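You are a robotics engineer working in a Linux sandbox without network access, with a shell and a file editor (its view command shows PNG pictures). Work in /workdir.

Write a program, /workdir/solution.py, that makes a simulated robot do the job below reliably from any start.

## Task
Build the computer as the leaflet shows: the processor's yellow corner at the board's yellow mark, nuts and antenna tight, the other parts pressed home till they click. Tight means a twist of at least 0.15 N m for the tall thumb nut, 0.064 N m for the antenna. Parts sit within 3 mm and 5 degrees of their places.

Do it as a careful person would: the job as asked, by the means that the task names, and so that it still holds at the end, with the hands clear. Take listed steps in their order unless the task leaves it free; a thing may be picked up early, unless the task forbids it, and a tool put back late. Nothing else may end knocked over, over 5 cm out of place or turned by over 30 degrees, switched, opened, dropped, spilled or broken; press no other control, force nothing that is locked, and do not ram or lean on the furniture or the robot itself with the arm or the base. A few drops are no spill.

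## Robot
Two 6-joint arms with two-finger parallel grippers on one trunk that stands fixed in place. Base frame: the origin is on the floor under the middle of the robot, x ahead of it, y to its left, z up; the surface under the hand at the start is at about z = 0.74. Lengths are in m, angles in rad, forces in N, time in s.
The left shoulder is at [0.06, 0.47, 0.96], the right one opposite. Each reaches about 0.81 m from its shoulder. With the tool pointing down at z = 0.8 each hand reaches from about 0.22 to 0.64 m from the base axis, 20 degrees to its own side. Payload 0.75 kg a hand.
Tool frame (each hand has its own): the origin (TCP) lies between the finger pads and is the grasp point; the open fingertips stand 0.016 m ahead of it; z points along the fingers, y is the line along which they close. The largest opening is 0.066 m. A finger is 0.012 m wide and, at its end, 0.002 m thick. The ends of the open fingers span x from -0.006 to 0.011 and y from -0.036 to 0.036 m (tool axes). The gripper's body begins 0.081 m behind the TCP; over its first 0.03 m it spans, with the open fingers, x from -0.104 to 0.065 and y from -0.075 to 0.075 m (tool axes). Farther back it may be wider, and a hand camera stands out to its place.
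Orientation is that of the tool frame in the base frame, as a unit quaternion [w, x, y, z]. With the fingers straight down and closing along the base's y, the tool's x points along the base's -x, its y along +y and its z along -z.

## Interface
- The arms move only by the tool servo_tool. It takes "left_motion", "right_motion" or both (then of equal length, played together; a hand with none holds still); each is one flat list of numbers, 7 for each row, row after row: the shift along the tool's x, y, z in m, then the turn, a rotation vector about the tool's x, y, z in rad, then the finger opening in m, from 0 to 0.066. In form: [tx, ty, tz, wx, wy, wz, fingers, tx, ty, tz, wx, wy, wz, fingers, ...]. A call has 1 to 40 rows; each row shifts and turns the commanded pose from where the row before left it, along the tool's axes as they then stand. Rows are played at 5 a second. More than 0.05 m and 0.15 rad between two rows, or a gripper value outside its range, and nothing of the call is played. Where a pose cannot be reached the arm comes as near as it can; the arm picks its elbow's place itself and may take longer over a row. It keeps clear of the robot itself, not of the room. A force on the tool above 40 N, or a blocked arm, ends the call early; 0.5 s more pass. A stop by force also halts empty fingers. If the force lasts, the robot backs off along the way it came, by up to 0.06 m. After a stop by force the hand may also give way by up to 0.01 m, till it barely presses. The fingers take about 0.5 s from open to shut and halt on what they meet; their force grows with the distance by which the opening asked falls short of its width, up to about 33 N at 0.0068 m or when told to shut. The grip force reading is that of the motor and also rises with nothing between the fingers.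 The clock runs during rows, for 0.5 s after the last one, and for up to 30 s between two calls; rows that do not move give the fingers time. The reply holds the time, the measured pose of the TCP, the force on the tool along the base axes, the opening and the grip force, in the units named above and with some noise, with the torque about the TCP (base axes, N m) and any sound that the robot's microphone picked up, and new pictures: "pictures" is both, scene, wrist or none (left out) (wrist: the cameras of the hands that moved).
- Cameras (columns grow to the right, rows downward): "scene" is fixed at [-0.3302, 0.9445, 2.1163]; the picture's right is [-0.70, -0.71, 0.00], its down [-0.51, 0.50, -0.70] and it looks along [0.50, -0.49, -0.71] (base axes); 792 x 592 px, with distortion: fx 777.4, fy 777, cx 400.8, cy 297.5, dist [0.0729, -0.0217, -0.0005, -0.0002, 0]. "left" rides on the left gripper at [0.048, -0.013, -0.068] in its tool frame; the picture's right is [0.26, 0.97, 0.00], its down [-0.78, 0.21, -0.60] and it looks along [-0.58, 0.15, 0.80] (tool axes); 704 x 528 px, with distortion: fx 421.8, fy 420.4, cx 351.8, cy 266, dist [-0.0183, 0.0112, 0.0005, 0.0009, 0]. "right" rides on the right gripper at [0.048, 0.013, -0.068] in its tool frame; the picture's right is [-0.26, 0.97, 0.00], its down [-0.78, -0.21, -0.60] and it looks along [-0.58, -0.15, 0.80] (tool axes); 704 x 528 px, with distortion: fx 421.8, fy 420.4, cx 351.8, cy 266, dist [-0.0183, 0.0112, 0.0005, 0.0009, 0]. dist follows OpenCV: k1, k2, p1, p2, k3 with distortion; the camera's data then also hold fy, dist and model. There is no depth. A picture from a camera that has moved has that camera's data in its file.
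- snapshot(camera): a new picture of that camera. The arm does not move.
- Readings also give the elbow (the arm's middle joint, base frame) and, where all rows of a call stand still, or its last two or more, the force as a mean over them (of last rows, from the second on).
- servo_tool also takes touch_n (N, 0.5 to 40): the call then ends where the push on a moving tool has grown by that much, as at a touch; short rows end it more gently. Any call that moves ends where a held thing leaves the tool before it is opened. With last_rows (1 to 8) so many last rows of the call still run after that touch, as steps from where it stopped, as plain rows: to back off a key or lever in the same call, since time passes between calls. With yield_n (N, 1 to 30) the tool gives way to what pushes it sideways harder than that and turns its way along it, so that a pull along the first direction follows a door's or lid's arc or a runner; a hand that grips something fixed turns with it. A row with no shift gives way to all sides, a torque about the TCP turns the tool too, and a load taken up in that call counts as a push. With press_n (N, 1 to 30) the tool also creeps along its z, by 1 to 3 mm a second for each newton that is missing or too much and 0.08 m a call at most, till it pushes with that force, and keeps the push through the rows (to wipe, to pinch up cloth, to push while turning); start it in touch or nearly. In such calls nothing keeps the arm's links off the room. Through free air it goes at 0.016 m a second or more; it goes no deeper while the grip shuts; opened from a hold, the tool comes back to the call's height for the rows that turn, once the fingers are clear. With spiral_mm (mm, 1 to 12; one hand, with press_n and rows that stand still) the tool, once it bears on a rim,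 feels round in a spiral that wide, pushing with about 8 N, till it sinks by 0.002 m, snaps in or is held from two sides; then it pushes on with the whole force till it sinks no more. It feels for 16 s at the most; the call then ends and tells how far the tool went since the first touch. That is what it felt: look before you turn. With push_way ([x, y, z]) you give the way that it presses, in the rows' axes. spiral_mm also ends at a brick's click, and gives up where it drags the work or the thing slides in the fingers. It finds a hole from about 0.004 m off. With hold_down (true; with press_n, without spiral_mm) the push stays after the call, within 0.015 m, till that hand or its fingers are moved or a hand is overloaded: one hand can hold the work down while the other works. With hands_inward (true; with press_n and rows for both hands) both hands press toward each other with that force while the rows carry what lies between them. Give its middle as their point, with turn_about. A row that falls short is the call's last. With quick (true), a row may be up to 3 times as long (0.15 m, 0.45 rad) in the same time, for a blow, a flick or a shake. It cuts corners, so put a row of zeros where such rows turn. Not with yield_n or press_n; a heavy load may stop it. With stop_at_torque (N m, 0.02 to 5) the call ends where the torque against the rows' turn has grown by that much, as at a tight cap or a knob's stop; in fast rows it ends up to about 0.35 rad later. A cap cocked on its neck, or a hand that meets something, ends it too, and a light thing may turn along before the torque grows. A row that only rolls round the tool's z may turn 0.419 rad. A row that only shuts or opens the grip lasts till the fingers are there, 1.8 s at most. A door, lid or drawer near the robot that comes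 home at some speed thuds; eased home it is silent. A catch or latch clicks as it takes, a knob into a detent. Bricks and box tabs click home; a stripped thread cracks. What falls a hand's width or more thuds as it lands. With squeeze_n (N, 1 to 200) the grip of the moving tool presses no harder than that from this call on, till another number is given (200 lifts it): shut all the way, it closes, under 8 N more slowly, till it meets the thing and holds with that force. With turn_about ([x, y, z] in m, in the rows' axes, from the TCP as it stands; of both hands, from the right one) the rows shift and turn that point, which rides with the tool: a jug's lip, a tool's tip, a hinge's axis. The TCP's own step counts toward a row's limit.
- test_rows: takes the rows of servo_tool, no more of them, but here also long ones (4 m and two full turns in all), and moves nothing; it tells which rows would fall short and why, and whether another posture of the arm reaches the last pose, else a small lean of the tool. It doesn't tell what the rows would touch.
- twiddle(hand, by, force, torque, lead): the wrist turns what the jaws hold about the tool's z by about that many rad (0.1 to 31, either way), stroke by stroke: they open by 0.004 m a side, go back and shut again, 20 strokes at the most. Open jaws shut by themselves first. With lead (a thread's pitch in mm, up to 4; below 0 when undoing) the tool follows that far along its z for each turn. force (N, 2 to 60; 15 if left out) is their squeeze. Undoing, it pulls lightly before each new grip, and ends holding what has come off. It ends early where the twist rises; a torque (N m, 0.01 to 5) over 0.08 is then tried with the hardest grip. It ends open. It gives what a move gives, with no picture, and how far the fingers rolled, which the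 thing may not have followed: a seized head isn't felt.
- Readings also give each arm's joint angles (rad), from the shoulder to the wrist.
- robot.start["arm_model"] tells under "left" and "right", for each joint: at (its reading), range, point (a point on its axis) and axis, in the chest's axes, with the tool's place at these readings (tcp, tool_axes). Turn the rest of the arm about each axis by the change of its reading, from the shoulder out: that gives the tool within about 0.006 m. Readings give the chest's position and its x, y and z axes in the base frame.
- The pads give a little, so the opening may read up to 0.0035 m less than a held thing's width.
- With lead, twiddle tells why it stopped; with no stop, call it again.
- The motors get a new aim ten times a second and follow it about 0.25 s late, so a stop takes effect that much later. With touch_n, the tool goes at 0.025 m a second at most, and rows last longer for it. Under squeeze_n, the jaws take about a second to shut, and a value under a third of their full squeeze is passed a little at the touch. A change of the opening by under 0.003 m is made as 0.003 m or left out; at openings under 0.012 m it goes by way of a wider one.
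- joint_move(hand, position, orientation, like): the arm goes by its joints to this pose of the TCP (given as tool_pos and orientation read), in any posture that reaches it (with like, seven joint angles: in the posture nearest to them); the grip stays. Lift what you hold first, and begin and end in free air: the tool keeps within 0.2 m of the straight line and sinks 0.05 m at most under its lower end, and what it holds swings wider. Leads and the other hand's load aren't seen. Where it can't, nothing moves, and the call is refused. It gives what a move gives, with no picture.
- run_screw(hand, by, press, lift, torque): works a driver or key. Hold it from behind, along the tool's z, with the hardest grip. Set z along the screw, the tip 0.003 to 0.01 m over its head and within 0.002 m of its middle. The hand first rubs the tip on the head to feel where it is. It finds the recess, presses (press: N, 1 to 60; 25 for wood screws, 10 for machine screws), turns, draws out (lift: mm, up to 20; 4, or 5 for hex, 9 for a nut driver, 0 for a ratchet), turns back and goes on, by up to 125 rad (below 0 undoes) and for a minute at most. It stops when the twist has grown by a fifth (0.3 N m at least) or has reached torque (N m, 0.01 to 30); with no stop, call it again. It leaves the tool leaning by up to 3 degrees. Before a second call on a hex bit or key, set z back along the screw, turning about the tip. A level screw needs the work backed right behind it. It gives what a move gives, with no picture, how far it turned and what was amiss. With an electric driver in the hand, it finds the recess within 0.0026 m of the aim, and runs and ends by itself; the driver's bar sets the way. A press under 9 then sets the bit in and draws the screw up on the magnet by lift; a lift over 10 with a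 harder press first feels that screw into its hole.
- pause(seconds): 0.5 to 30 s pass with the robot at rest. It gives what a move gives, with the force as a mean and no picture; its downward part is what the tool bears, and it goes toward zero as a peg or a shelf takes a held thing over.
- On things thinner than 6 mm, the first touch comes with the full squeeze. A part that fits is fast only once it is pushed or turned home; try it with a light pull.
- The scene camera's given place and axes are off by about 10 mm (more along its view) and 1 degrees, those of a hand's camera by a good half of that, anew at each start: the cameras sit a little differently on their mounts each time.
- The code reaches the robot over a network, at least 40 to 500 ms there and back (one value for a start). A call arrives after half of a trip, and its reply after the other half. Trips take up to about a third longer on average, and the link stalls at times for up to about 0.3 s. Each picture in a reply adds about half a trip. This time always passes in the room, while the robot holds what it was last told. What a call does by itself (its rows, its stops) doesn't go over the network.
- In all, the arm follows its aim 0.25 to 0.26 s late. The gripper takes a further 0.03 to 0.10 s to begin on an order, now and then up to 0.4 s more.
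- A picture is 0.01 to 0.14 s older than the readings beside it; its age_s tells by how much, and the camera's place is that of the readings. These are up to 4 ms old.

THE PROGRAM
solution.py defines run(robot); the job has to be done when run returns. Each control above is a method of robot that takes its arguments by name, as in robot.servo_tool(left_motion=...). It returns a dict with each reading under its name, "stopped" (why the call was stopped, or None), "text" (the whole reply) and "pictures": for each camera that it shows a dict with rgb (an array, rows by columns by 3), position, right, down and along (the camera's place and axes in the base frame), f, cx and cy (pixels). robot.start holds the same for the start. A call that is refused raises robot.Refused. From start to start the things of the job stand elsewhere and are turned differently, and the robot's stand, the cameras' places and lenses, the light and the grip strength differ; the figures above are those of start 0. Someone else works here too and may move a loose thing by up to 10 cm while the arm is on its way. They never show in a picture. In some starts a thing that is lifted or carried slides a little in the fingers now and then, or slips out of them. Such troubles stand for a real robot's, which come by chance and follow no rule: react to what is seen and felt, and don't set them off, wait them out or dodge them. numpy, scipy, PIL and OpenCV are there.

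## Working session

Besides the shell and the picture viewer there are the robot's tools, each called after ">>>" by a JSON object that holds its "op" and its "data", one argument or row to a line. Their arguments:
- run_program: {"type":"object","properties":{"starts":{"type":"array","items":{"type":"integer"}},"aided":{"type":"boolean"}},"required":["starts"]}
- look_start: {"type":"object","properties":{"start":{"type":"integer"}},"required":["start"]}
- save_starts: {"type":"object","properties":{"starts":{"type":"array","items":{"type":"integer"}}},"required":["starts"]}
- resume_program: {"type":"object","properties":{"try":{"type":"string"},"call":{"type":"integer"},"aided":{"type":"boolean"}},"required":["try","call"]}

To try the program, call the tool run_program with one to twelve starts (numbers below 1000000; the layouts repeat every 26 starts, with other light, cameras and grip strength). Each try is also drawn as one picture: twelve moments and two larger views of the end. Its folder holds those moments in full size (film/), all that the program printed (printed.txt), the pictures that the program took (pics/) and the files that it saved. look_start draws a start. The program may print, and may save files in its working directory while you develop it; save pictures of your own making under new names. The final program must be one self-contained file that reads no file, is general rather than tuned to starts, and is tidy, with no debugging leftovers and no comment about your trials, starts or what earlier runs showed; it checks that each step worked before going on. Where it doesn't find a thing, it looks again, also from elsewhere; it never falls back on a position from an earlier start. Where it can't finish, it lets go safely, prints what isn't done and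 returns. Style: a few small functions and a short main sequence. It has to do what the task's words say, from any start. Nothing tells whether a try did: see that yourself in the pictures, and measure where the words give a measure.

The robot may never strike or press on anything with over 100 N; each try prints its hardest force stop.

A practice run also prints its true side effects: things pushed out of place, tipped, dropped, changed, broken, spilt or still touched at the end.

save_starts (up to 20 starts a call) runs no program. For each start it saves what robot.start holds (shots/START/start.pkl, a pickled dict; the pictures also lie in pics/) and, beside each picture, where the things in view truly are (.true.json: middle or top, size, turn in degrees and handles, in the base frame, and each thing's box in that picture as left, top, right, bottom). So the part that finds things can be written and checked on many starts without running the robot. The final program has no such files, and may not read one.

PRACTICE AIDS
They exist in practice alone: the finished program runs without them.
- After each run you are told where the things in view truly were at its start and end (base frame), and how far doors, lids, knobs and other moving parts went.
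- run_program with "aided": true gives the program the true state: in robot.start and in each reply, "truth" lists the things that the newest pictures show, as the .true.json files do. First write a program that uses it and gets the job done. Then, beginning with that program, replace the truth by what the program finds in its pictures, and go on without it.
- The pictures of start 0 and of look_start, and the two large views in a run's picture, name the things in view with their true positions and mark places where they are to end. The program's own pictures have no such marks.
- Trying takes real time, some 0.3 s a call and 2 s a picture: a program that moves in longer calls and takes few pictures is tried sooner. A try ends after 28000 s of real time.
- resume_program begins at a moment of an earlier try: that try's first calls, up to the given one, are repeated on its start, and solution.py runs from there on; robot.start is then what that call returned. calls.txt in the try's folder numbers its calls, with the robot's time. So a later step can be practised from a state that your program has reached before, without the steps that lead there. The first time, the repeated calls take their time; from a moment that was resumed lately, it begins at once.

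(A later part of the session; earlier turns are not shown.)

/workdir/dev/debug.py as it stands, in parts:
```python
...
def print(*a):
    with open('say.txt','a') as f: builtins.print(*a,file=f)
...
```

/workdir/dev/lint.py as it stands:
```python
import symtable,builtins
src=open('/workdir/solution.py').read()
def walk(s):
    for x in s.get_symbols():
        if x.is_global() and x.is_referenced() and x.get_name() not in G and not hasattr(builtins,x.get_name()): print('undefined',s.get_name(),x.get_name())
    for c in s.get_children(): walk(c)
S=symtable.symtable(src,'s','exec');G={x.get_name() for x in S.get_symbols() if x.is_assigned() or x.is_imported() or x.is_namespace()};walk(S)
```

>>> {"op": "run_program", "data": {
  "starts": [1024,1025,1026,1027,1028,1029,1030,1031,1032,1033,1034,1035],
  "aided": false
}}

```text
start 1024: the program ran to its end; ended at 2136 s after 1005 calls; force stops 1, the hardest at 40 N; side effects: none; picture: runs/075_start1024/film.png
truly, at the start (base frame, m): processor middle [0.688, 0.318, 0.759], turned -108.0 degrees; cooler middle [0.614, 0.419, 0.754], turned -73.0 degrees; tall thumb nut middle [0.586, 0.553, 0.76], turned -116.0 degrees; tall thumb nut middle [0.507, 0.526, 0.76], turned -107.0 degrees; cooler fan middle [0.655, 0.54, 0.748], turned -69.0 degrees; red memory stick middle [0.433, 0.417, 0.763], turned -91.0 degrees; white memory stick middle [0.433, 0.455, 0.763], turned -91.0 degrees; white memory stick middle [0.432, 0.379, 0.763], turned -91.0 degrees; red memory stick middle [0.431, 0.341, 0.763], turned -91.0 degrees; graphics card middle [0.636, -0.218, 0.782], turned -87.0 degrees; sound card middle [0.587, -0.221, 0.773], turned -87.0 degrees; teal drive middle [0.49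, -0.11, 0.794], turned -92.0 degrees; teal drive middle [0.489, -0.158, 0.794], turned -92.0 degrees; purple heat sink middle [0.486, -0.27, 0.748], turned -78.0 degrees; yellow flash stick middle [0.317, -0.028, 0.77], turned -104.0 degrees; antenna middle [0.303, -0.086, 0.801], turned -104.0 degrees
truly, at the end (base frame, m): cooler middle [0.389, 0.154, 0.783], turned -93.0 degrees; tall thumb nut middle [0.344, 0.155, 0.793], turned -120.0 degrees; tall thumb nut middle [0.436, 0.151, 0.793], turned -154.0 degrees; cooler fan middle [0.389, 0.154, 0.805], turned -92.0 degrees; red memory stick middle [0.391, 0.234, 0.778], turned -93.0 degrees; white memory stick middle [0.39, 0.211, 0.778], turned -93.0 degrees; white memory stick middle [0.385, 0.095, 0.778], turned -93.0 degrees; red memory stick middle [0.384, 0.072, 0.778], turned -93.0 degrees; graphics card middle [0.288, 0.177, 0.798], turned -92.0 degrees; sound card middle [0.241, 0.196, 0.789], turned -93.0 degrees; teal drive middle [0.403, 0.016, 0.801], turned -93.0 degrees; teal drive middle [0.402, -0.015, 0.801], turned -93.0 degrees; purple heat sink middle [0.263, 0.062, 0.768], turned 88.0 degrees; yellow flash stick middle [0.303, 0.001, 0.778], turned -93.0 degrees; antenna middle [0.243, 0.004, 0.808], turned -131.0 degrees; memory holder middle [0.425, 0.399, 0.75], turned -90.0 degrees
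Trying again: I have lost the thumb nut
The computer is built.

start 1025: the program ran to its end; ended at 2085 s after 996 calls; force stops 0; side effects: none; picture: runs/075_start1025/film.png
truly, at the start (base frame, m): processor middle [0.573, 0.242, 0.759], turned -92.0 degrees; cooler middle [0.609, 0.324, 0.754], turned -77.0 degrees; tall thumb nut middle [0.467, 0.442, 0.76], turned -88.0 degrees; tall thumb nut middle [0.499, 0.392, 0.76], turned -86.0 degrees; cooler fan middle [0.703, 0.437, 0.748], turned -92.0 degrees; red memory stick middle [0.45, 0.298, 0.763], turned -91.0 degrees; white memory stick middle [0.451, 0.336, 0.763], turned -91.0 degrees; white memory stick middle [0.45, 0.26, 0.763], turned -91.0 degrees; red memory stick middle [0.449, 0.222, 0.763], turned -91.0 degrees; graphics card middle [0.682, -0.328, 0.782], turned -91.0 degrees; sound card middle [0.633, -0.327, 0.773], turned -91.0 degrees; teal drive middle [0.513, -0.224, 0.794], turned -84.0 degrees; teal drive middle [0.518, -0.271, 0.794], turned -84.0 degrees; purple heat sink middle [0.397, -0.284, 0.748], turned -91.0 degrees; yellow flash stick middle [0.365, -0.158, 0.77], turned -90.0 degrees; antenna middle [0.365, -0.218, 0.801], turned -90.0 degrees
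truly, at the end (base frame, m): cooler middle [0.398, 0.045, 0.783], turned -89.0 degrees; tall thumb nut middle [0.353, 0.045, 0.793], turned -156.0 degrees; tall thumb nut middle [0.445, 0.046, 0.793], turned -55.0 degrees; cooler fan middle [0.398, 0.046, 0.805], turned -89.0 degrees; red memory stick middle [0.396, 0.126, 0.778], turned -90.0 degrees; white memory stick middle [0.396, 0.103, 0.778], turned -89.0 degrees; white memory stick middle [0.398, -0.013, 0.778], turned 91.0 degrees; red memory stick middle [0.398, -0.036, 0.778], turned 91.0 degrees; graphics card middle [0.296, 0.064, 0.798], turned -90.0 degrees; sound card middle [0.249, 0.079, 0.788], turned -89.0 degrees; teal drive middle [0.42, -0.091, 0.801], turned -89.0 degrees; teal drive middle [0.421, -0.122, 0.801], turned -89.0 degrees; purple heat sink middle [0.278, -0.052, 0.768], turned -89.0 degrees; yellow flash stick middle [0.321, -0.111, 0.777], turned -89.0 degrees; antenna middle [0.261, -0.111, 0.808], turned -118.0 degrees; memory holder middle [0.446, 0.283, 0.75], turned -91.0 degrees
The computer is built.

start 1026: the program ran to its end; ended at 2083 s after 966 calls; force stops 0; side effects: none; picture: runs/075_start1026/film.png
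truly, at the start (base frame, m): processor middle [0.588, 0.275, 0.759], turned -104.0 degrees; cooler middle [0.762, 0.348, 0.754], turned -55.0 degrees; tall thumb nut middle [0.643, 0.406, 0.76], turned -60.0 degrees; tall thumb nut middle [0.557, 0.491, 0.76], turned -92.0 degrees; cooler fan middle [0.687, 0.505, 0.748], turned -119.0 degrees; red memory stick middle [0.425, 0.344, 0.763], turned -67.0 degrees; white memory stick middle [0.41, 0.379, 0.763], turned -67.0 degrees; white memory stick middle [0.44, 0.309, 0.763], turned -67.0 degrees; red memory stick middle [0.455, 0.274, 0.763], turned -67.0 degrees; graphics card middle [0.68, -0.238, 0.782], turned -104.0 degrees; sound card middle [0.631, -0.226, 0.773], turned -104.0 degrees; teal drive middle [0.508, -0.173, 0.794], turned -79.0 degrees; teal drive middle [0.516, -0.221, 0.794], turned -79.0 degrees; purple heat sink middle [0.509, -0.292, 0.748], turned -75.0 degrees; yellow flash stick middle [0.397, -0.186, 0.77], turned -111.0 degrees; antenna middle [0.376, -0.242, 0.801], turned -111.0 degrees
truly, at the end (base frame, m): cooler middle [0.441, 0.094, 0.783], turned -90.0 degrees; tall thumb nut middle [0.394, 0.094, 0.793], turned -166.0 degrees; tall thumb nut middle [0.486, 0.094, 0.793], turned -140.0 degrees; cooler fan middle [0.441, 0.094, 0.805], turned -179.0 degrees; red memory stick middle [0.437, 0.175, 0.778], turned -89.0 degrees; white memory stick middle [0.438, 0.152, 0.778], turned -89.0 degrees; white memory stick middle [0.439, 0.036, 0.778], turned 91.0 degrees; red memory stick middle [0.439, 0.013, 0.779], turned 91.0 degrees; graphics card middle [0.337, 0.113, 0.798], turned -89.0 degrees; sound card middle [0.29, 0.128, 0.788], turned -89.0 degrees; teal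 drive middle [0.461, -0.042, 0.801], turned -89.0 degrees; teal drive middle [0.462, -0.073, 0.801], turned -89.0 degrees; purple heat sink middle [0.319, -0.003, 0.768], turned -89.0 degrees; yellow flash stick middle [0.361, -0.062, 0.777], turned -90.0 degrees; antenna middle [0.301, -0.062, 0.808], turned -105.0 degrees; memory holder middle [0.426, 0.329, 0.75], turned -66.0 degrees
The computer is built.

start 1027: the program ran to its end; ended at 1953 s after 1031 calls; force stops 0; side effects: none; picture: runs/075_start1027/film.png
truly, at the start (base frame, m): processor middle [0.685, 0.243, 0.759], turned -111.0 degrees; cooler middle [0.732, 0.33, 0.754], turned -101.0 degrees; tall thumb nut middle [0.631, 0.393, 0.76], turned -60.0 degrees; tall thumb nut middle [0.61, 0.302, 0.76], turned -124.0 degrees; cooler fan middle [0.776, 0.436, 0.748], turned -95.0 degrees; red memory stick middle [0.498, 0.303, 0.763], turned -86.0 degrees; white memory stick middle [0.495, 0.341, 0.763], turned -86.0 degrees; white memory stick middle [0.501, 0.265, 0.763], turned -86.0 degrees; red memory stick middle [0.504, 0.227, 0.763], turned -86.0 degrees; graphics card middle [0.707, -0.326, 0.782], turned -95.0 degrees; sound card middle [0.658, -0.321, 0.773], turned -95.0 degrees; teal drive middle [0.543, -0.23, 0.794], turned -81.0 degrees; teal drive middle [0.55, -0.278, 0.794], turned -81.0 degrees; purple heat sink middle [0.491, -0.362, 0.748], turned -70.0 degrees; yellow flash stick middle [0.385, -0.131, 0.77], turned -121.0 degrees; antenna middle [0.355, -0.182, 0.801], turned -121.0 degrees
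truly, at the end (base frame, m): cooler middle [0.43, 0.071, 0.783], turned -88.0 degrees; tall thumb nut middle [0.385, 0.07, 0.793], turned -135.0 degrees; tall thumb nut middle [0.476, 0.072, 0.793], turned -134.0 degrees; cooler fan middle [0.43, 0.072, 0.805], turned -88.0 degrees; red memory stick middle [0.427, 0.152, 0.778], turned -89.0 degrees; white memory stick middle [0.428, 0.129, 0.778], turned -89.0 degrees; white memory stick middle [0.429, 0.013, 0.778], turned -89.0 degrees; red memory stick middle [0.43, -0.01, 0.778], turned -89.0 degrees; graphics card middle [0.328, 0.089, 0.798], turned -89.0 degrees; sound card middle [0.28, 0.104, 0.788], turned -89.0 degrees; teal drive middle [0.453, -0.065, 0.801], turned -89.0 degrees; teal drive middle [0.453, -0.096, 0.801], turned -89.0 degrees; purple heat sink middle [0.31, -0.027, 0.768], turned -89.0 degrees; yellow flash stick middle [0.353, -0.085, 0.777], turned -89.0 degrees; antenna middle [0.293, -0.086, 0.808], turned -131.0 degrees; memory holder middle [0.497, 0.286, 0.75], turned -85.0 degrees
The computer is built.

start 1028: the program ran to its end; ended at 2120 s after 1116 calls; force stops 0; side effects: none; picture: runs/075_start1028/film.png
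truly, at the start (base frame, m): processor middle [0.625, 0.292, 0.759], turned -88.0 degrees; cooler middle [0.733, 0.331, 0.754], turned -89.0 degrees; tall thumb nut middle [0.582, 0.396, 0.76], turned -104.0 degrees; tall thumb nut middle [0.446, 0.402, 0.76], turned -102.0 degrees; cooler fan middle [0.652, 0.438, 0.748], turned -73.0 degrees; red memory stick middle [0.466, 0.295, 0.763], turned -102.0 degrees; white memory stick middle [0.474, 0.332, 0.763], turned -102.0 degrees; white memory stick middle [0.458, 0.258, 0.763], turned -102.0 degrees; red memory stick middle [0.45, 0.221, 0.763], turned -102.0 degrees; graphics card middle [0.683, -0.291, 0.782], turned -71.0 degrees; sound card middle [0.637, -0.307, 0.773], turned -71.0 degrees; teal drive middle [0.519, -0.23, 0.794], turned -107.0 degrees; teal drive middle [0.505, -0.276, 0.794], turned -107.0 degrees; purple heat sink middle [0.493, -0.388, 0.748], turned -111.0 degrees; yellow flash stick middle [0.343, -0.097, 0.77], turned -105.0 degrees; antenna middle [0.328, -0.155, 0.801], turned -105.0 degrees
truly, at the end (base frame, m): cooler middle [0.416, 0.067, 0.783], turned -93.0 degrees; tall thumb nut middle [0.37, 0.069, 0.793], turned 177.0 degrees; tall thumb nut middle [0.462, 0.064, 0.793], turned -124.0 degrees; cooler fan middle [0.416, 0.067, 0.805], turned -92.0 degrees; red memory stick middle [0.419, 0.147, 0.778], turned -93.0 degrees; white memory stick middle [0.418, 0.124, 0.779], turned -93.0 degrees; white memory stick middle [0.411, 0.009, 0.778], turned 87.0 degrees; red memory stick middle [0.41, -0.015, 0.778], turned 87.0 degrees; graphics card middle [0.616, -0.292, 0.781], turned -109.0 degrees; sound card middle [0.579, -0.28, 0.773], turned -109.0 degrees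; teal drive middle [0.427, -0.102, 0.801], turned -93.0 degrees; teal drive middle [0.429, -0.071, 0.801], turned -93.0 degrees; purple heat sink middle [0.289, -0.023, 0.768], turned -93.0 degrees; yellow flash stick middle [0.328, -0.084, 0.777], turned -94.0 degrees; antenna middle [0.268, -0.081, 0.808], turned -137.0 degrees; memory holder middle [0.456, 0.279, 0.75], turned -101.0 degrees
Trying again: the board has not come along
Trying again: I have lost the thumb nut
Trying again: the fingers have slipped off the thumb nut
Trying again: I have lost the graphics card
Trying again: I cannot reach the graphics card
Trying again: I cannot reach the graphics card
Trying again: I cannot reach the graphics card
Trying again: I cannot reach the graphics card
Trying again: I cannot reach the graphics card
Stopped: I cannot reach the graphics card
Not done: graphics card, sound card

start 1029: the program ran to its end; ended at 2768 s after 1184 calls; force stops 0; side effects: none; picture: runs/075_start1029/film.png
truly, at the start (base frame, m): processor middle [0.649, 0.233, 0.759], turned -113.0 degrees; cooler middle [0.674, 0.324, 0.754], turned -98.0 degrees; tall thumb nut middle [0.508, 0.45, 0.76], turned -105.0 degrees; tall thumb nut middle [0.51, 0.407, 0.76], turned -53.0 degrees; cooler fan middle [0.743, 0.438, 0.748], turned -58.0 degrees; red memory stick middle [0.515, 0.284, 0.763], turned -87.0 degrees; white memory stick middle [0.513, 0.322, 0.763], turned -87.0 degrees; white memory stick middle [0.517, 0.246, 0.763], turned -87.0 degrees; red memory stick middle [0.52, 0.208, 0.763], turned -87.0 degrees; graphics card middle [0.734, -0.275, 0.782], turned -86.0 degrees; sound card middle [0.684, -0.278, 0.773], turned -86.0 degrees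; teal drive middle [0.58, -0.222, 0.794], turned -79.0 degrees; teal drive middle [0.59, -0.269, 0.794], turned -79.0 degrees; purple heat sink middle [0.45, -0.284, 0.748], turned -101.0 degrees; yellow flash stick middle [0.351, -0.181, 0.77], turned -74.0 degrees; antenna middle [0.367, -0.239, 0.801], turned -74.0 degrees
truly, at the end (base frame, m): cooler middle [0.386, 0.047, 0.783], turned -92.0 degrees; tall thumb nut middle [0.341, 0.047, 0.793], turned 178.0 degrees; tall thumb nut middle [0.433, 0.044, 0.793], turned 155.0 degrees; cooler fan middle [0.386, 0.047, 0.805], turned -92.0 degrees; red memory stick middle [0.388, 0.127, 0.778], turned -91.0 degrees; white memory stick middle [0.387, 0.104, 0.778], turned -92.0 degrees; white memory stick middle [0.384, -0.012, 0.778], turned -92.0 degrees; red memory stick middle [0.383, -0.035, 0.778], turned -91.0 degrees; graphics card middle [0.285, 0.069, 0.798], turned -91.0 degrees; sound card middle [0.238, 0.085, 0.788], turned -91.0 degrees; teal drive middle [0.403, -0.091, 0.801], turned -92.0 degrees; teal drive middle [0.403, -0.122, 0.801], turned -91.0 degrees; purple heat sink middle [0.263, -0.047, 0.768], turned -91.0 degrees; yellow flash stick middle [0.303, -0.107, 0.778], turned -92.0 degrees; antenna middle [0.243, -0.105, 0.808], turned -132.0 degrees; antenna holder middle [0.356, -0.212, 0.751], turned -75.0 degrees
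Trying again: I have lost the processor
Trying again: the fingers have slipped off the antenna
The computer is built.

start 1030: the program ran to its end; ended at 1941 s after 977 calls; force stops 0; side effects: none; picture: runs/075_start1030/film.png
truly, at the start (base frame, m): processor middle [0.714, 0.256, 0.759], turned -68.0 degrees; cooler middle [0.696, 0.418, 0.754], turned -106.0 degrees; tall thumb nut middle [0.445, 0.539, 0.76], turned -90.0 degrees; tall thumb nut middle [0.379, 0.414, 0.76], turned -106.0 degrees; cooler fan middle [0.692, 0.537, 0.748], turned -54.0 degrees; red memory stick middle [0.49, 0.392, 0.763], turned -87.0 degrees; white memory stick middle [0.488, 0.43, 0.763], turned -87.0 degrees; white memory stick middle [0.492, 0.354, 0.763], turned -87.0 degrees; red memory stick middle [0.494, 0.316, 0.763], turned -87.0 degrees; graphics card middle [0.665, -0.224, 0.782], turned -92.0 degrees; sound card middle [0.615, -0.222, 0.773], turned -92.0 degrees; teal drive middle [0.5, -0.106, 0.794], turned -94.0 degrees; teal drive middle [0.497, -0.154, 0.794], turned -94.0 degrees; purple heat sink middle [0.429, -0.245, 0.748], turned -121.0 degrees; yellow flash stick middle [0.349, -0.09, 0.77], turned -127.0 degrees; antenna middle [0.313, -0.138, 0.801], turned -127.0 degrees
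truly, at the end (base frame, m): cooler middle [0.441, 0.143, 0.783], turned -90.0 degrees; tall thumb nut middle [0.394, 0.143, 0.793], turned -156.0 degrees; tall thumb nut middle [0.486, 0.143, 0.793], turned -27.0 degrees; cooler fan middle [0.441, 0.143, 0.805], turned 180.0 degrees; red memory stick middle [0.438, 0.224, 0.778], turned -90.0 degrees; white memory stick middle [0.438, 0.201, 0.778], turned -90.0 degrees; white memory stick middle [0.438, 0.085, 0.778], turned -90.0 degrees; red memory stick middle [0.438, 0.062, 0.778], turned -90.0 degrees; graphics card middle [0.338, 0.163, 0.798], turned -90.0 degrees; sound card middle [0.29, 0.179, 0.789], turned -90.0 degrees; teal drive middle [0.46, 0.007, 0.801], turned -90.0 degrees; teal drive middle [0.46, -0.024, 0.801], turned -90.0 degrees; purple heat sink middle [0.318, 0.048, 0.768], turned 90.0 degrees; yellow flash stick middle [0.36, -0.012, 0.777], turned -90.0 degrees; antenna middle [0.3, -0.011, 0.808], turned -135.0 degrees; memory holder middle [0.488, 0.374, 0.75], turned -86.0 degrees
The computer is built.

start 1031: the program ran to its end; ended at 1816 s after 937 calls; force stops 0; side effects: none; picture: runs/075_start1031/film.png
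truly, at the start (base frame, m): processor middle [0.567, 0.31, 0.759], turned -113.0 degrees; cooler middle [0.77, 0.352, 0.754], turned -75.0 degrees; tall thumb nut middle [0.495, 0.499, 0.76], turned -104.0 degrees; tall thumb nut middle [0.601, 0.446, 0.76], turned -93.0 degrees; cooler fan middle [0.659, 0.387, 0.748], turned -83.0 degrees; red memory stick middle [0.368, 0.349, 0.763], turned -64.0 degrees; white memory stick middle [0.352, 0.383, 0.763], turned -64.0 degrees; white memory stick middle [0.385, 0.315, 0.763], turned -64.0 degrees; red memory stick middle [0.401, 0.28, 0.763], turned -64.0 degrees; graphics card middle [0.661, -0.257, 0.782], turned -89.0 degrees; sound card middle [0.611, -0.258, 0.773], turned -89.0 degrees; teal drive middle [0.524, -0.132, 0.794], turned -90.0 degrees; teal drive middle [0.524, -0.18, 0.794], turned -90.0 degrees; purple heat sink middle [0.378, -0.304, 0.748], turned -125.0 degrees; yellow flash stick middle [0.299, -0.091, 0.77], turned -67.0 degrees; antenna middle [0.322, -0.146, 0.801], turned -67.0 degrees
truly, at the end (base frame, m): cooler middle [0.442, 0.096, 0.783], turned -90.0 degrees; tall thumb nut middle [0.397, 0.095, 0.793], turned 174.0 degrees; tall thumb nut middle [0.489, 0.095, 0.793], turned -141.0 degrees; cooler fan middle [0.442, 0.096, 0.805], turned -180.0 degrees; red memory stick middle [0.441, 0.176, 0.778], turned -90.0 degrees; white memory stick middle [0.441, 0.153, 0.778], turned 91.0 degrees; white memory stick middle [0.441, 0.037, 0.778], turned 91.0 degrees; red memory stick middle [0.441, 0.014, 0.778], turned 91.0 degrees; graphics card middle [0.34, 0.115, 0.798], turned -89.0 degrees; sound card middle [0.292, 0.131, 0.788], turned -89.0 degrees; teal drive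 middle [0.463, -0.041, 0.801], turned -90.0 degrees; teal drive middle [0.463, -0.072, 0.801], turned -90.0 degrees; purple heat sink middle [0.321, -0.001, 0.768], turned 90.0 degrees; yellow flash stick middle [0.363, -0.06, 0.777], turned -90.0 degrees; antenna middle [0.303, -0.06, 0.808], turned -41.0 degrees; memory holder middle [0.371, 0.335, 0.75], turned -64.0 degrees
Trying again: I have lost the fan
The computer is built.

start 1032: the program ran to its end; ended at 1899 s after 995 calls; force stops 0; side effects: none; picture: runs/075_start1032/film.png
truly, at the start (base frame, m): processor middle [0.662, 0.287, 0.759], turned -95.0 degrees; cooler middle [0.718, 0.366, 0.754], turned -89.0 degrees; tall thumb nut middle [0.64, 0.497, 0.76], turned -106.0 degrees; tall thumb nut middle [0.625, 0.448, 0.76], turned -69.0 degrees; cooler fan middle [0.743, 0.471, 0.748], turned -93.0 degrees; red memory stick middle [0.501, 0.343, 0.763], turned -101.0 degrees; white memory stick middle [0.508, 0.38, 0.763], turned -101.0 degrees; white memory stick middle [0.493, 0.306, 0.763], turned -101.0 degrees; red memory stick middle [0.486, 0.268, 0.763], turned -101.0 degrees; graphics card middle [0.698, -0.23, 0.782], turned -97.0 degrees; sound card middle [0.649, -0.223, 0.773], turned -97.0 degrees; teal drive middle [0.545, -0.155, 0.794], turned -86.0 degrees; teal drive middle [0.548, -0.202, 0.794], turned -86.0 degrees; purple heat sink middle [0.442, -0.197, 0.748], turned -69.0 degrees; yellow flash stick middle [0.368, -0.112, 0.77], turned -109.0 degrees; antenna middle [0.348, -0.169, 0.801], turned -109.0 degrees
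truly, at the end (base frame, m): cooler middle [0.443, 0.093, 0.783], turned -90.0 degrees; tall thumb nut middle [0.397, 0.092, 0.793], turned -124.0 degrees; tall thumb nut middle [0.489, 0.093, 0.793], turned -130.0 degrees; cooler fan middle [0.443, 0.093, 0.805], turned -89.0 degrees; red memory stick middle [0.441, 0.174, 0.778], turned -89.0 degrees; white memory stick middle [0.441, 0.151, 0.778], turned -89.0 degrees; white memory stick middle [0.442, 0.035, 0.778], turned 91.0 degrees; red memory stick middle [0.442, 0.012, 0.778], turned 91.0 degrees; graphics card middle [0.341, 0.112, 0.798], turned -89.0 degrees; sound card middle [0.293, 0.127, 0.788], turned -89.0 degrees; teal drive middle [0.465, -0.043, 0.801], turned -89.0 degrees; teal drive middle [0.465, -0.074, 0.801], turned -89.0 degrees; purple heat sink middle [0.322, -0.004, 0.768], turned -89.0 degrees; yellow flash stick middle [0.365, -0.063, 0.777], turned -90.0 degrees; antenna middle [0.305, -0.064, 0.808], turned -90.0 degrees; memory holder middle [0.491, 0.326, 0.75], turned -101.0 degrees
The computer is built.

start 1033: the program ran to its end; ended at 2145 s after 959 calls; force stops 0; side effects: none; picture: runs/075_start1033/film.png
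truly, at the start (base frame, m): processor middle [0.607, 0.332, 0.759], turned -111.0 degrees; cooler middle [0.661, 0.439, 0.754], turned -95.0 degrees; tall thumb nut middle [0.447, 0.55, 0.76], turned -80.0 degrees; tall thumb nut middle [0.499, 0.495, 0.76], turned -82.0 degrees; cooler fan middle [0.641, 0.553, 0.748], turned -74.0 degrees; red memory stick middle [0.45, 0.37, 0.763], turned -89.0 degrees; white memory stick middle [0.449, 0.408, 0.763], turned -89.0 degrees; white memory stick middle [0.451, 0.332, 0.763], turned -89.0 degrees; red memory stick middle [0.452, 0.294, 0.763], turned -89.0 degrees; graphics card middle [0.653, -0.232, 0.782], turned -86.0 degrees; sound card middle [0.604, -0.236, 0.773], turned -86.0 degrees; teal drive middle [0.503, -0.093, 0.794], turned -86.0 degrees; teal drive middle [0.507, -0.141, 0.794], turned -86.0 degrees; yellow flash stick middle [0.351, -0.112, 0.77], turned -105.0 degrees; antenna middle [0.336, -0.17, 0.801], turned -105.0 degrees; antenna holder middle [0.343, -0.141, 0.751], turned -105.0 degrees
truly, at the end (base frame, m): cooler middle [0.432, 0.142, 0.783], turned -89.0 degrees; tall thumb nut middle [0.387, 0.141, 0.793], turned -175.0 degrees; tall thumb nut middle [0.479, 0.142, 0.793], turned -121.0 degrees; cooler fan middle [0.432, 0.142, 0.805], turned -89.0 degrees; red memory stick middle [0.43, 0.222, 0.778], turned -89.0 degrees; white memory stick middle [0.431, 0.199, 0.778], turned -89.0 degrees; white memory stick middle [0.432, 0.083, 0.779], turned 91.0 degrees; red memory stick middle [0.432, 0.06, 0.778], turned 91.0 degrees; graphics card middle [0.331, 0.16, 0.798], turned -89.0 degrees; sound card middle [0.282, 0.175, 0.789], turned -89.0 degrees; teal drive middle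 [0.454, 0.006, 0.801], turned -89.0 degrees; teal drive middle [0.455, -0.025, 0.801], turned -89.0 degrees; purple heat sink middle [0.312, 0.044, 0.768], turned -89.0 degrees; yellow flash stick middle [0.355, -0.014, 0.777], turned -90.0 degrees; antenna middle [0.295, -0.015, 0.808], turned -87.0 degrees; memory holder middle [0.443, 0.353, 0.75], turned -88.0 degrees
Trying again: I have lost the thumb nut
The computer is built.

start 1034: the program ran to its end; ended at 2194 s after 1023 calls; force stops 0; side effects: none; picture: runs/075_start1034/film.png
truly, at the start (base frame, m): processor middle [0.631, 0.266, 0.759], turned -94.0 degrees; cooler middle [0.771, 0.284, 0.754], turned -107.0 degrees; tall thumb nut middle [0.632, 0.364, 0.76], turned -114.0 degrees; tall thumb nut middle [0.629, 0.417, 0.76], turned -55.0 degrees; cooler fan middle [0.751, 0.48, 0.748], turned -114.0 degrees; red memory stick middle [0.434, 0.326, 0.763], turned -85.0 degrees; white memory stick middle [0.431, 0.364, 0.763], turned -85.0 degrees; white memory stick middle [0.437, 0.288, 0.763], turned -85.0 degrees; red memory stick middle [0.44, 0.251, 0.763], turned -85.0 degrees; graphics card middle [0.653, -0.215, 0.782], turned -88.0 degrees; sound card middle [0.603, -0.216, 0.773], turned -88.0 degrees; teal drive middle [0.493, -0.167, 0.794], turned -83.0 degrees; teal drive middle [0.499, -0.215, 0.794], turned -83.0 degrees; purple heat sink middle [0.519, -0.328, 0.748], turned -85.0 degrees; yellow flash stick middle [0.353, -0.078, 0.77], turned -120.0 degrees; antenna middle [0.323, -0.129, 0.801], turned -120.0 degrees
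truly, at the end (base frame, m): cooler middle [0.442, 0.097, 0.783], turned -92.0 degrees; tall thumb nut middle [0.489, 0.094, 0.793], turned -157.0 degrees; tall thumb nut middle [0.397, 0.097, 0.793], turned -139.0 degrees; cooler fan middle [0.442, 0.097, 0.805], turned 178.0 degrees; red memory stick middle [0.443, 0.177, 0.778], turned -92.0 degrees; white memory stick middle [0.443, 0.154, 0.778], turned -91.0 degrees; white memory stick middle [0.439, 0.038, 0.778], turned 89.0 degrees; red memory stick middle [0.439, 0.015, 0.778], turned 89.0 degrees; graphics card middle [0.341, 0.119, 0.798], turned -91.0 degrees; sound card middle [0.295, 0.136, 0.788], turned -91.0 degrees; teal drive middle [0.459, -0.041, 0.801], turned -92.0 degrees; teal drive middle [0.458, -0.072, 0.801], turned -92.0 degrees; purple heat sink middle [0.318, 0.003, 0.768], turned -92.0 degrees; yellow flash stick middle [0.358, -0.057, 0.777], turned -92.0 degrees; antenna middle [0.298, -0.055, 0.808], turned -133.0 degrees; memory holder middle [0.426, 0.311, 0.75], turned -85.0 degrees
The computer is built.

start 1035: the program ran to its end; ended at 2219 s after 1057 calls; force stops 0; side effects: none; picture: runs/075_start1035/film.png
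truly, at the start (base frame, m): processor middle [0.665, 0.265, 0.759], turned -84.0 degrees; cooler middle [0.674, 0.372, 0.754], turned -83.0 degrees; tall thumb nut middle [0.559, 0.486, 0.76], turned -98.0 degrees; tall thumb nut middle [0.505, 0.489, 0.76], turned -115.0 degrees; cooler fan middle [0.639, 0.462, 0.748], turned -53.0 degrees; red memory stick middle [0.487, 0.34, 0.763], turned -99.0 degrees; white memory stick middle [0.493, 0.378, 0.763], turned -99.0 degrees; white memory stick middle [0.482, 0.303, 0.763], turned -99.0 degrees; red memory stick middle [0.476, 0.265, 0.763], turned -99.0 degrees; graphics card middle [0.676, -0.203, 0.782], turned -87.0 degrees; sound card middle [0.626, -0.206, 0.773], turned -87.0 degrees; teal drive middle [0.519, -0.163, 0.794], turned -86.0 degrees; teal drive middle [0.522, -0.21, 0.794], turned -86.0 degrees; purple heat sink middle [0.497, -0.307, 0.748], turned -62.0 degrees; yellow flash stick middle [0.373, -0.218, 0.77], turned -73.0 degrees; antenna middle [0.391, -0.275, 0.801], turned -73.0 degrees
truly, at the end (base frame, m): cooler middle [0.44, 0.095, 0.783], turned -89.0 degrees; tall thumb nut middle [0.394, 0.095, 0.793], turned -177.0 degrees; tall thumb nut middle [0.486, 0.096, 0.793], turned 117.0 degrees; cooler fan middle [0.44, 0.097, 0.805], turned -90.0 degrees; red memory stick middle [0.437, 0.177, 0.778], turned -89.0 degrees; white memory stick middle [0.437, 0.154, 0.778], turned -90.0 degrees; white memory stick middle [0.438, 0.038, 0.779], turned 91.0 degrees; red memory stick middle [0.439, 0.015, 0.778], turned 91.0 degrees; graphics card middle [0.337, 0.114, 0.798], turned -89.0 degrees; sound card middle [0.289, 0.129, 0.788], turned -88.0 degrees; teal drive middle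 [0.462, -0.04, 0.801], turned -89.0 degrees; teal drive middle [0.462, -0.071, 0.801], turned -89.0 degrees; purple heat sink middle [0.319, -0.002, 0.768], turned -89.0 degrees; antenna middle [0.302, -0.061, 0.808], turned -37.0 degrees; antenna holder middle [0.379, -0.25, 0.751], turned -75.0 degrees; memory holder middle [0.48, 0.323, 0.75], turned -99.0 degrees
The computer is built.
```

```bash
cd /workdir && ls runs/075_start1028/pics | grep png | sort -n | tail -48 | tr '\n' ' '; echo; ls runs/075_start1035/pics | grep png | sort -n | tail -44 | tr '\n' ' '; python3 - <<'E'
import cv2,numpy as np,glob
def last(s): return cv2.imread(sorted(glob.glob(f'runs/075_start{s}/film/*.png'))[-1])
a=cv2.imread('runs/075_start1035/film.png')[600:,:640];b=cv2.imread('runs/075_start1028/film.png')[600:,:640]
c,d=last(1035),last(1028);print(c.shape)
h,w=c.shape[:2]
crop=lambda i:cv2.resize(i[int(h*.25):int(h*.75),int(w*.35):int(w*.95)],(640,400),interpolation=cv2.INTER_CUBIC)
cv2.imwrite('dev/s.png',np.vstack([np.hstack([a,b]),np.hstack([crop(c),crop(d)])]))
E
```

```text
947_right.png 951_right.png 954_right.png 973_left.png 973_right.png 975_left.png 975_right.png 980_left.png 980_right.png 986_left.png 986_right.png 993_left.png 993_right.png 997_right.png 999_right.png 1014_left.png 1014_right.png 1016_left.png 1016_right.png 1021_left.png 1021_right.png 1024_left.png 1024_right.png 1076_right.png 1078_right.png 1093_right.png 1095_right.png 1097_right.png 1119_right.png 1121_right.png 1123_right.png 1125_right.png 1132_right.png 1134_right.png 1136_right.png 1138_right.png 1146_right.png 1148_right.png 1150_right.png 1152_right.png 1159_right.png 1161_right.png 1163_right.png 1165_right.png 1172_right.png 1174_right.png 1176_right.png 1179_right.png 
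878_left.png 878_right.png 885_left.png 885_right.png 889_right.png 891_right.png 907_left.png 907_right.png 909_left.png 909_right.png 914_left.png 914_right.png 920_left.png 920_right.png 980_right.png 982_right.png 1002_right.png 1004_right.png 1006_right.png 1025_left.png 1025_right.png 1027_left.png 1027_right.png 1032_left.png 1032_right.png 1038_left.png 1038_right.png 1047_left.png 1047_right.png 1051_right.png 1053_right.png 1071_right.png 1073_right.png 1075_right.png 1093_left.png 1093_right.png 1095_left.png 1095_right.png 1101_left.png 1101_right.png 1107_left.png 1107_right.png 1115_left.png 1115_right.png (400, 640, 3)
```

View /workdir/dev/s.png

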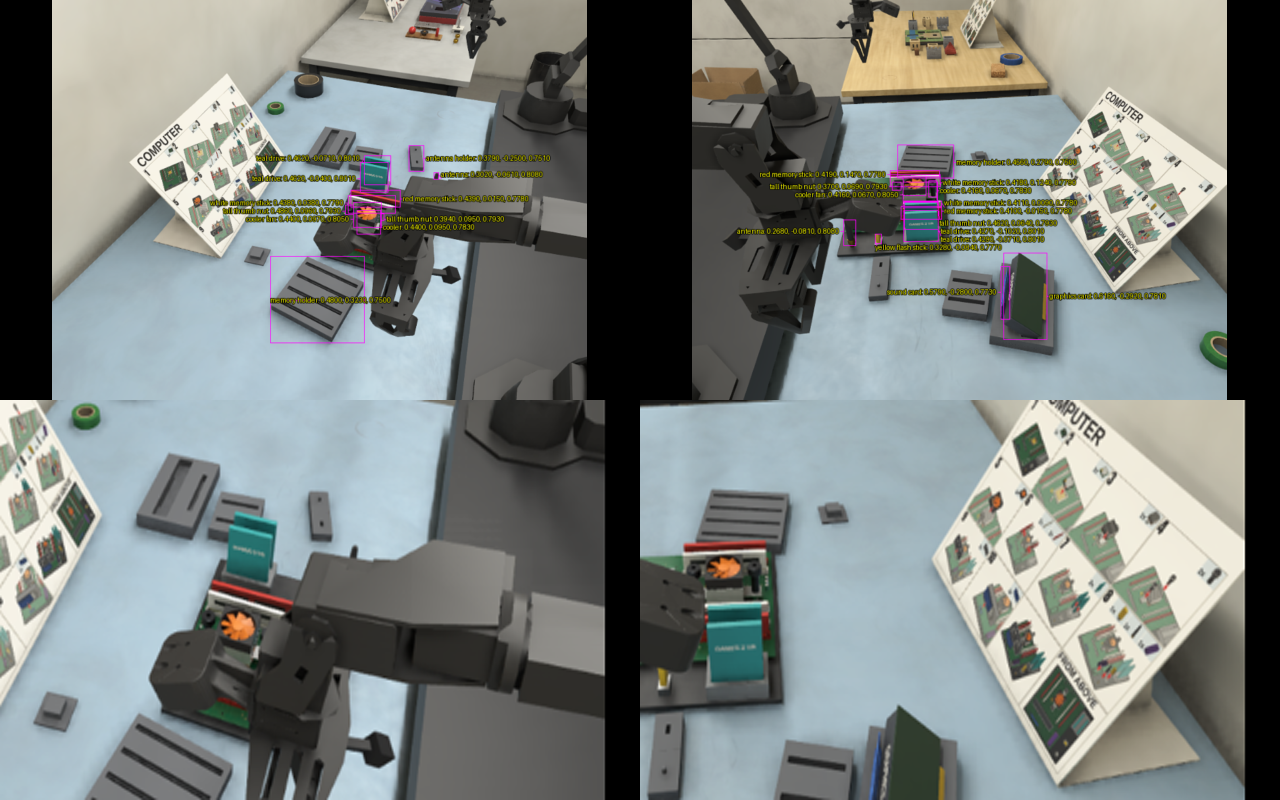

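```bash
cd /workdir && python3 - <<'E'
import cv2,numpy as np
g=lambda s,n:cv2.resize(cv2.imread(f'runs/075_start{s}/pics/{n}.png'),None,fx=.66,fy=.66,interpolation=cv2.INTER_AREA)
cv2.imwrite('dev/s.png',np.vstack([np.hstack([g(1035,n) for n in ('920_left','1047_left','1115_left')]),np.hstack([g(1028,n) for n in ('1097_right','1119_right','1123_right')])]))
E
```

```text
(no output)
```

View /workdir/dev/s.png

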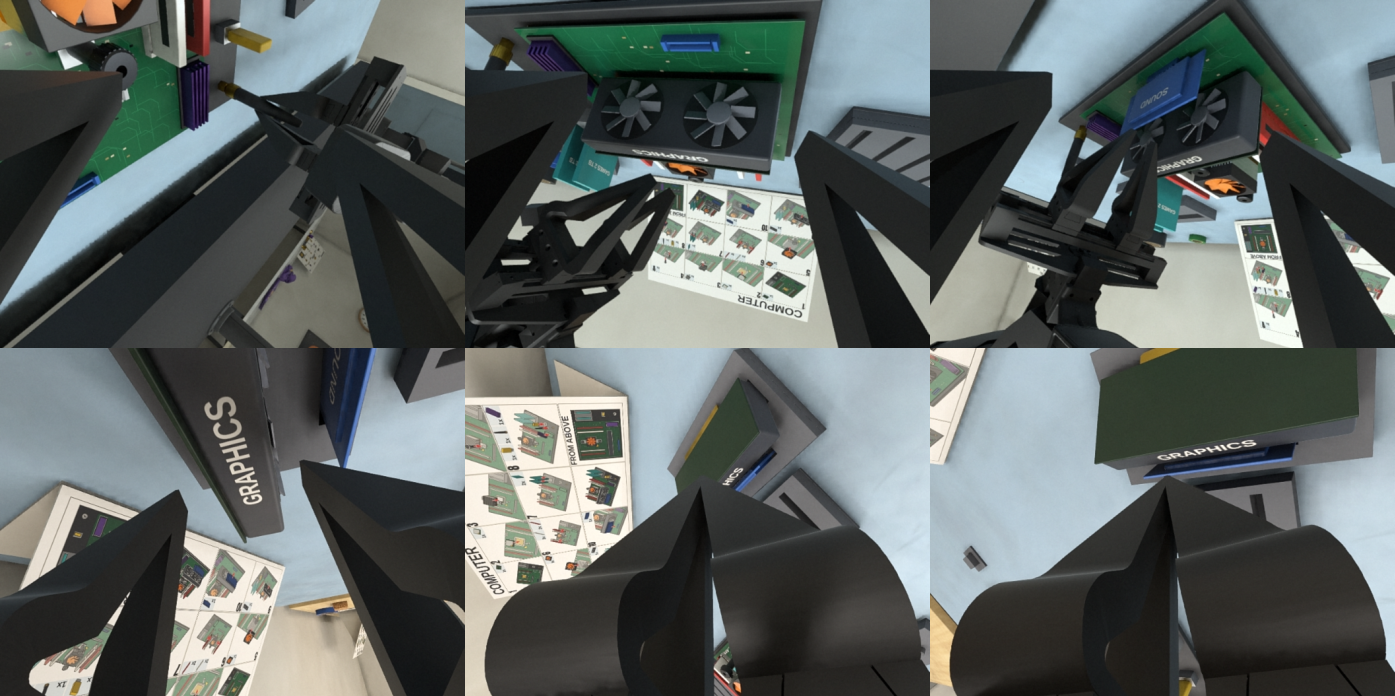

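```bash
cd /workdir && cmp solution.py dev/final_075.py && echo "identical to tested version" && python3 -m py_compile solution.py && python3 dev/lint.py; wc -l solution.py; grep -nE "DEBUG|truth|open\(|pickle|imwrite|np\.load|np\.save" solution.py | head
```

```text
identical to tested version
1886 solution.py
```

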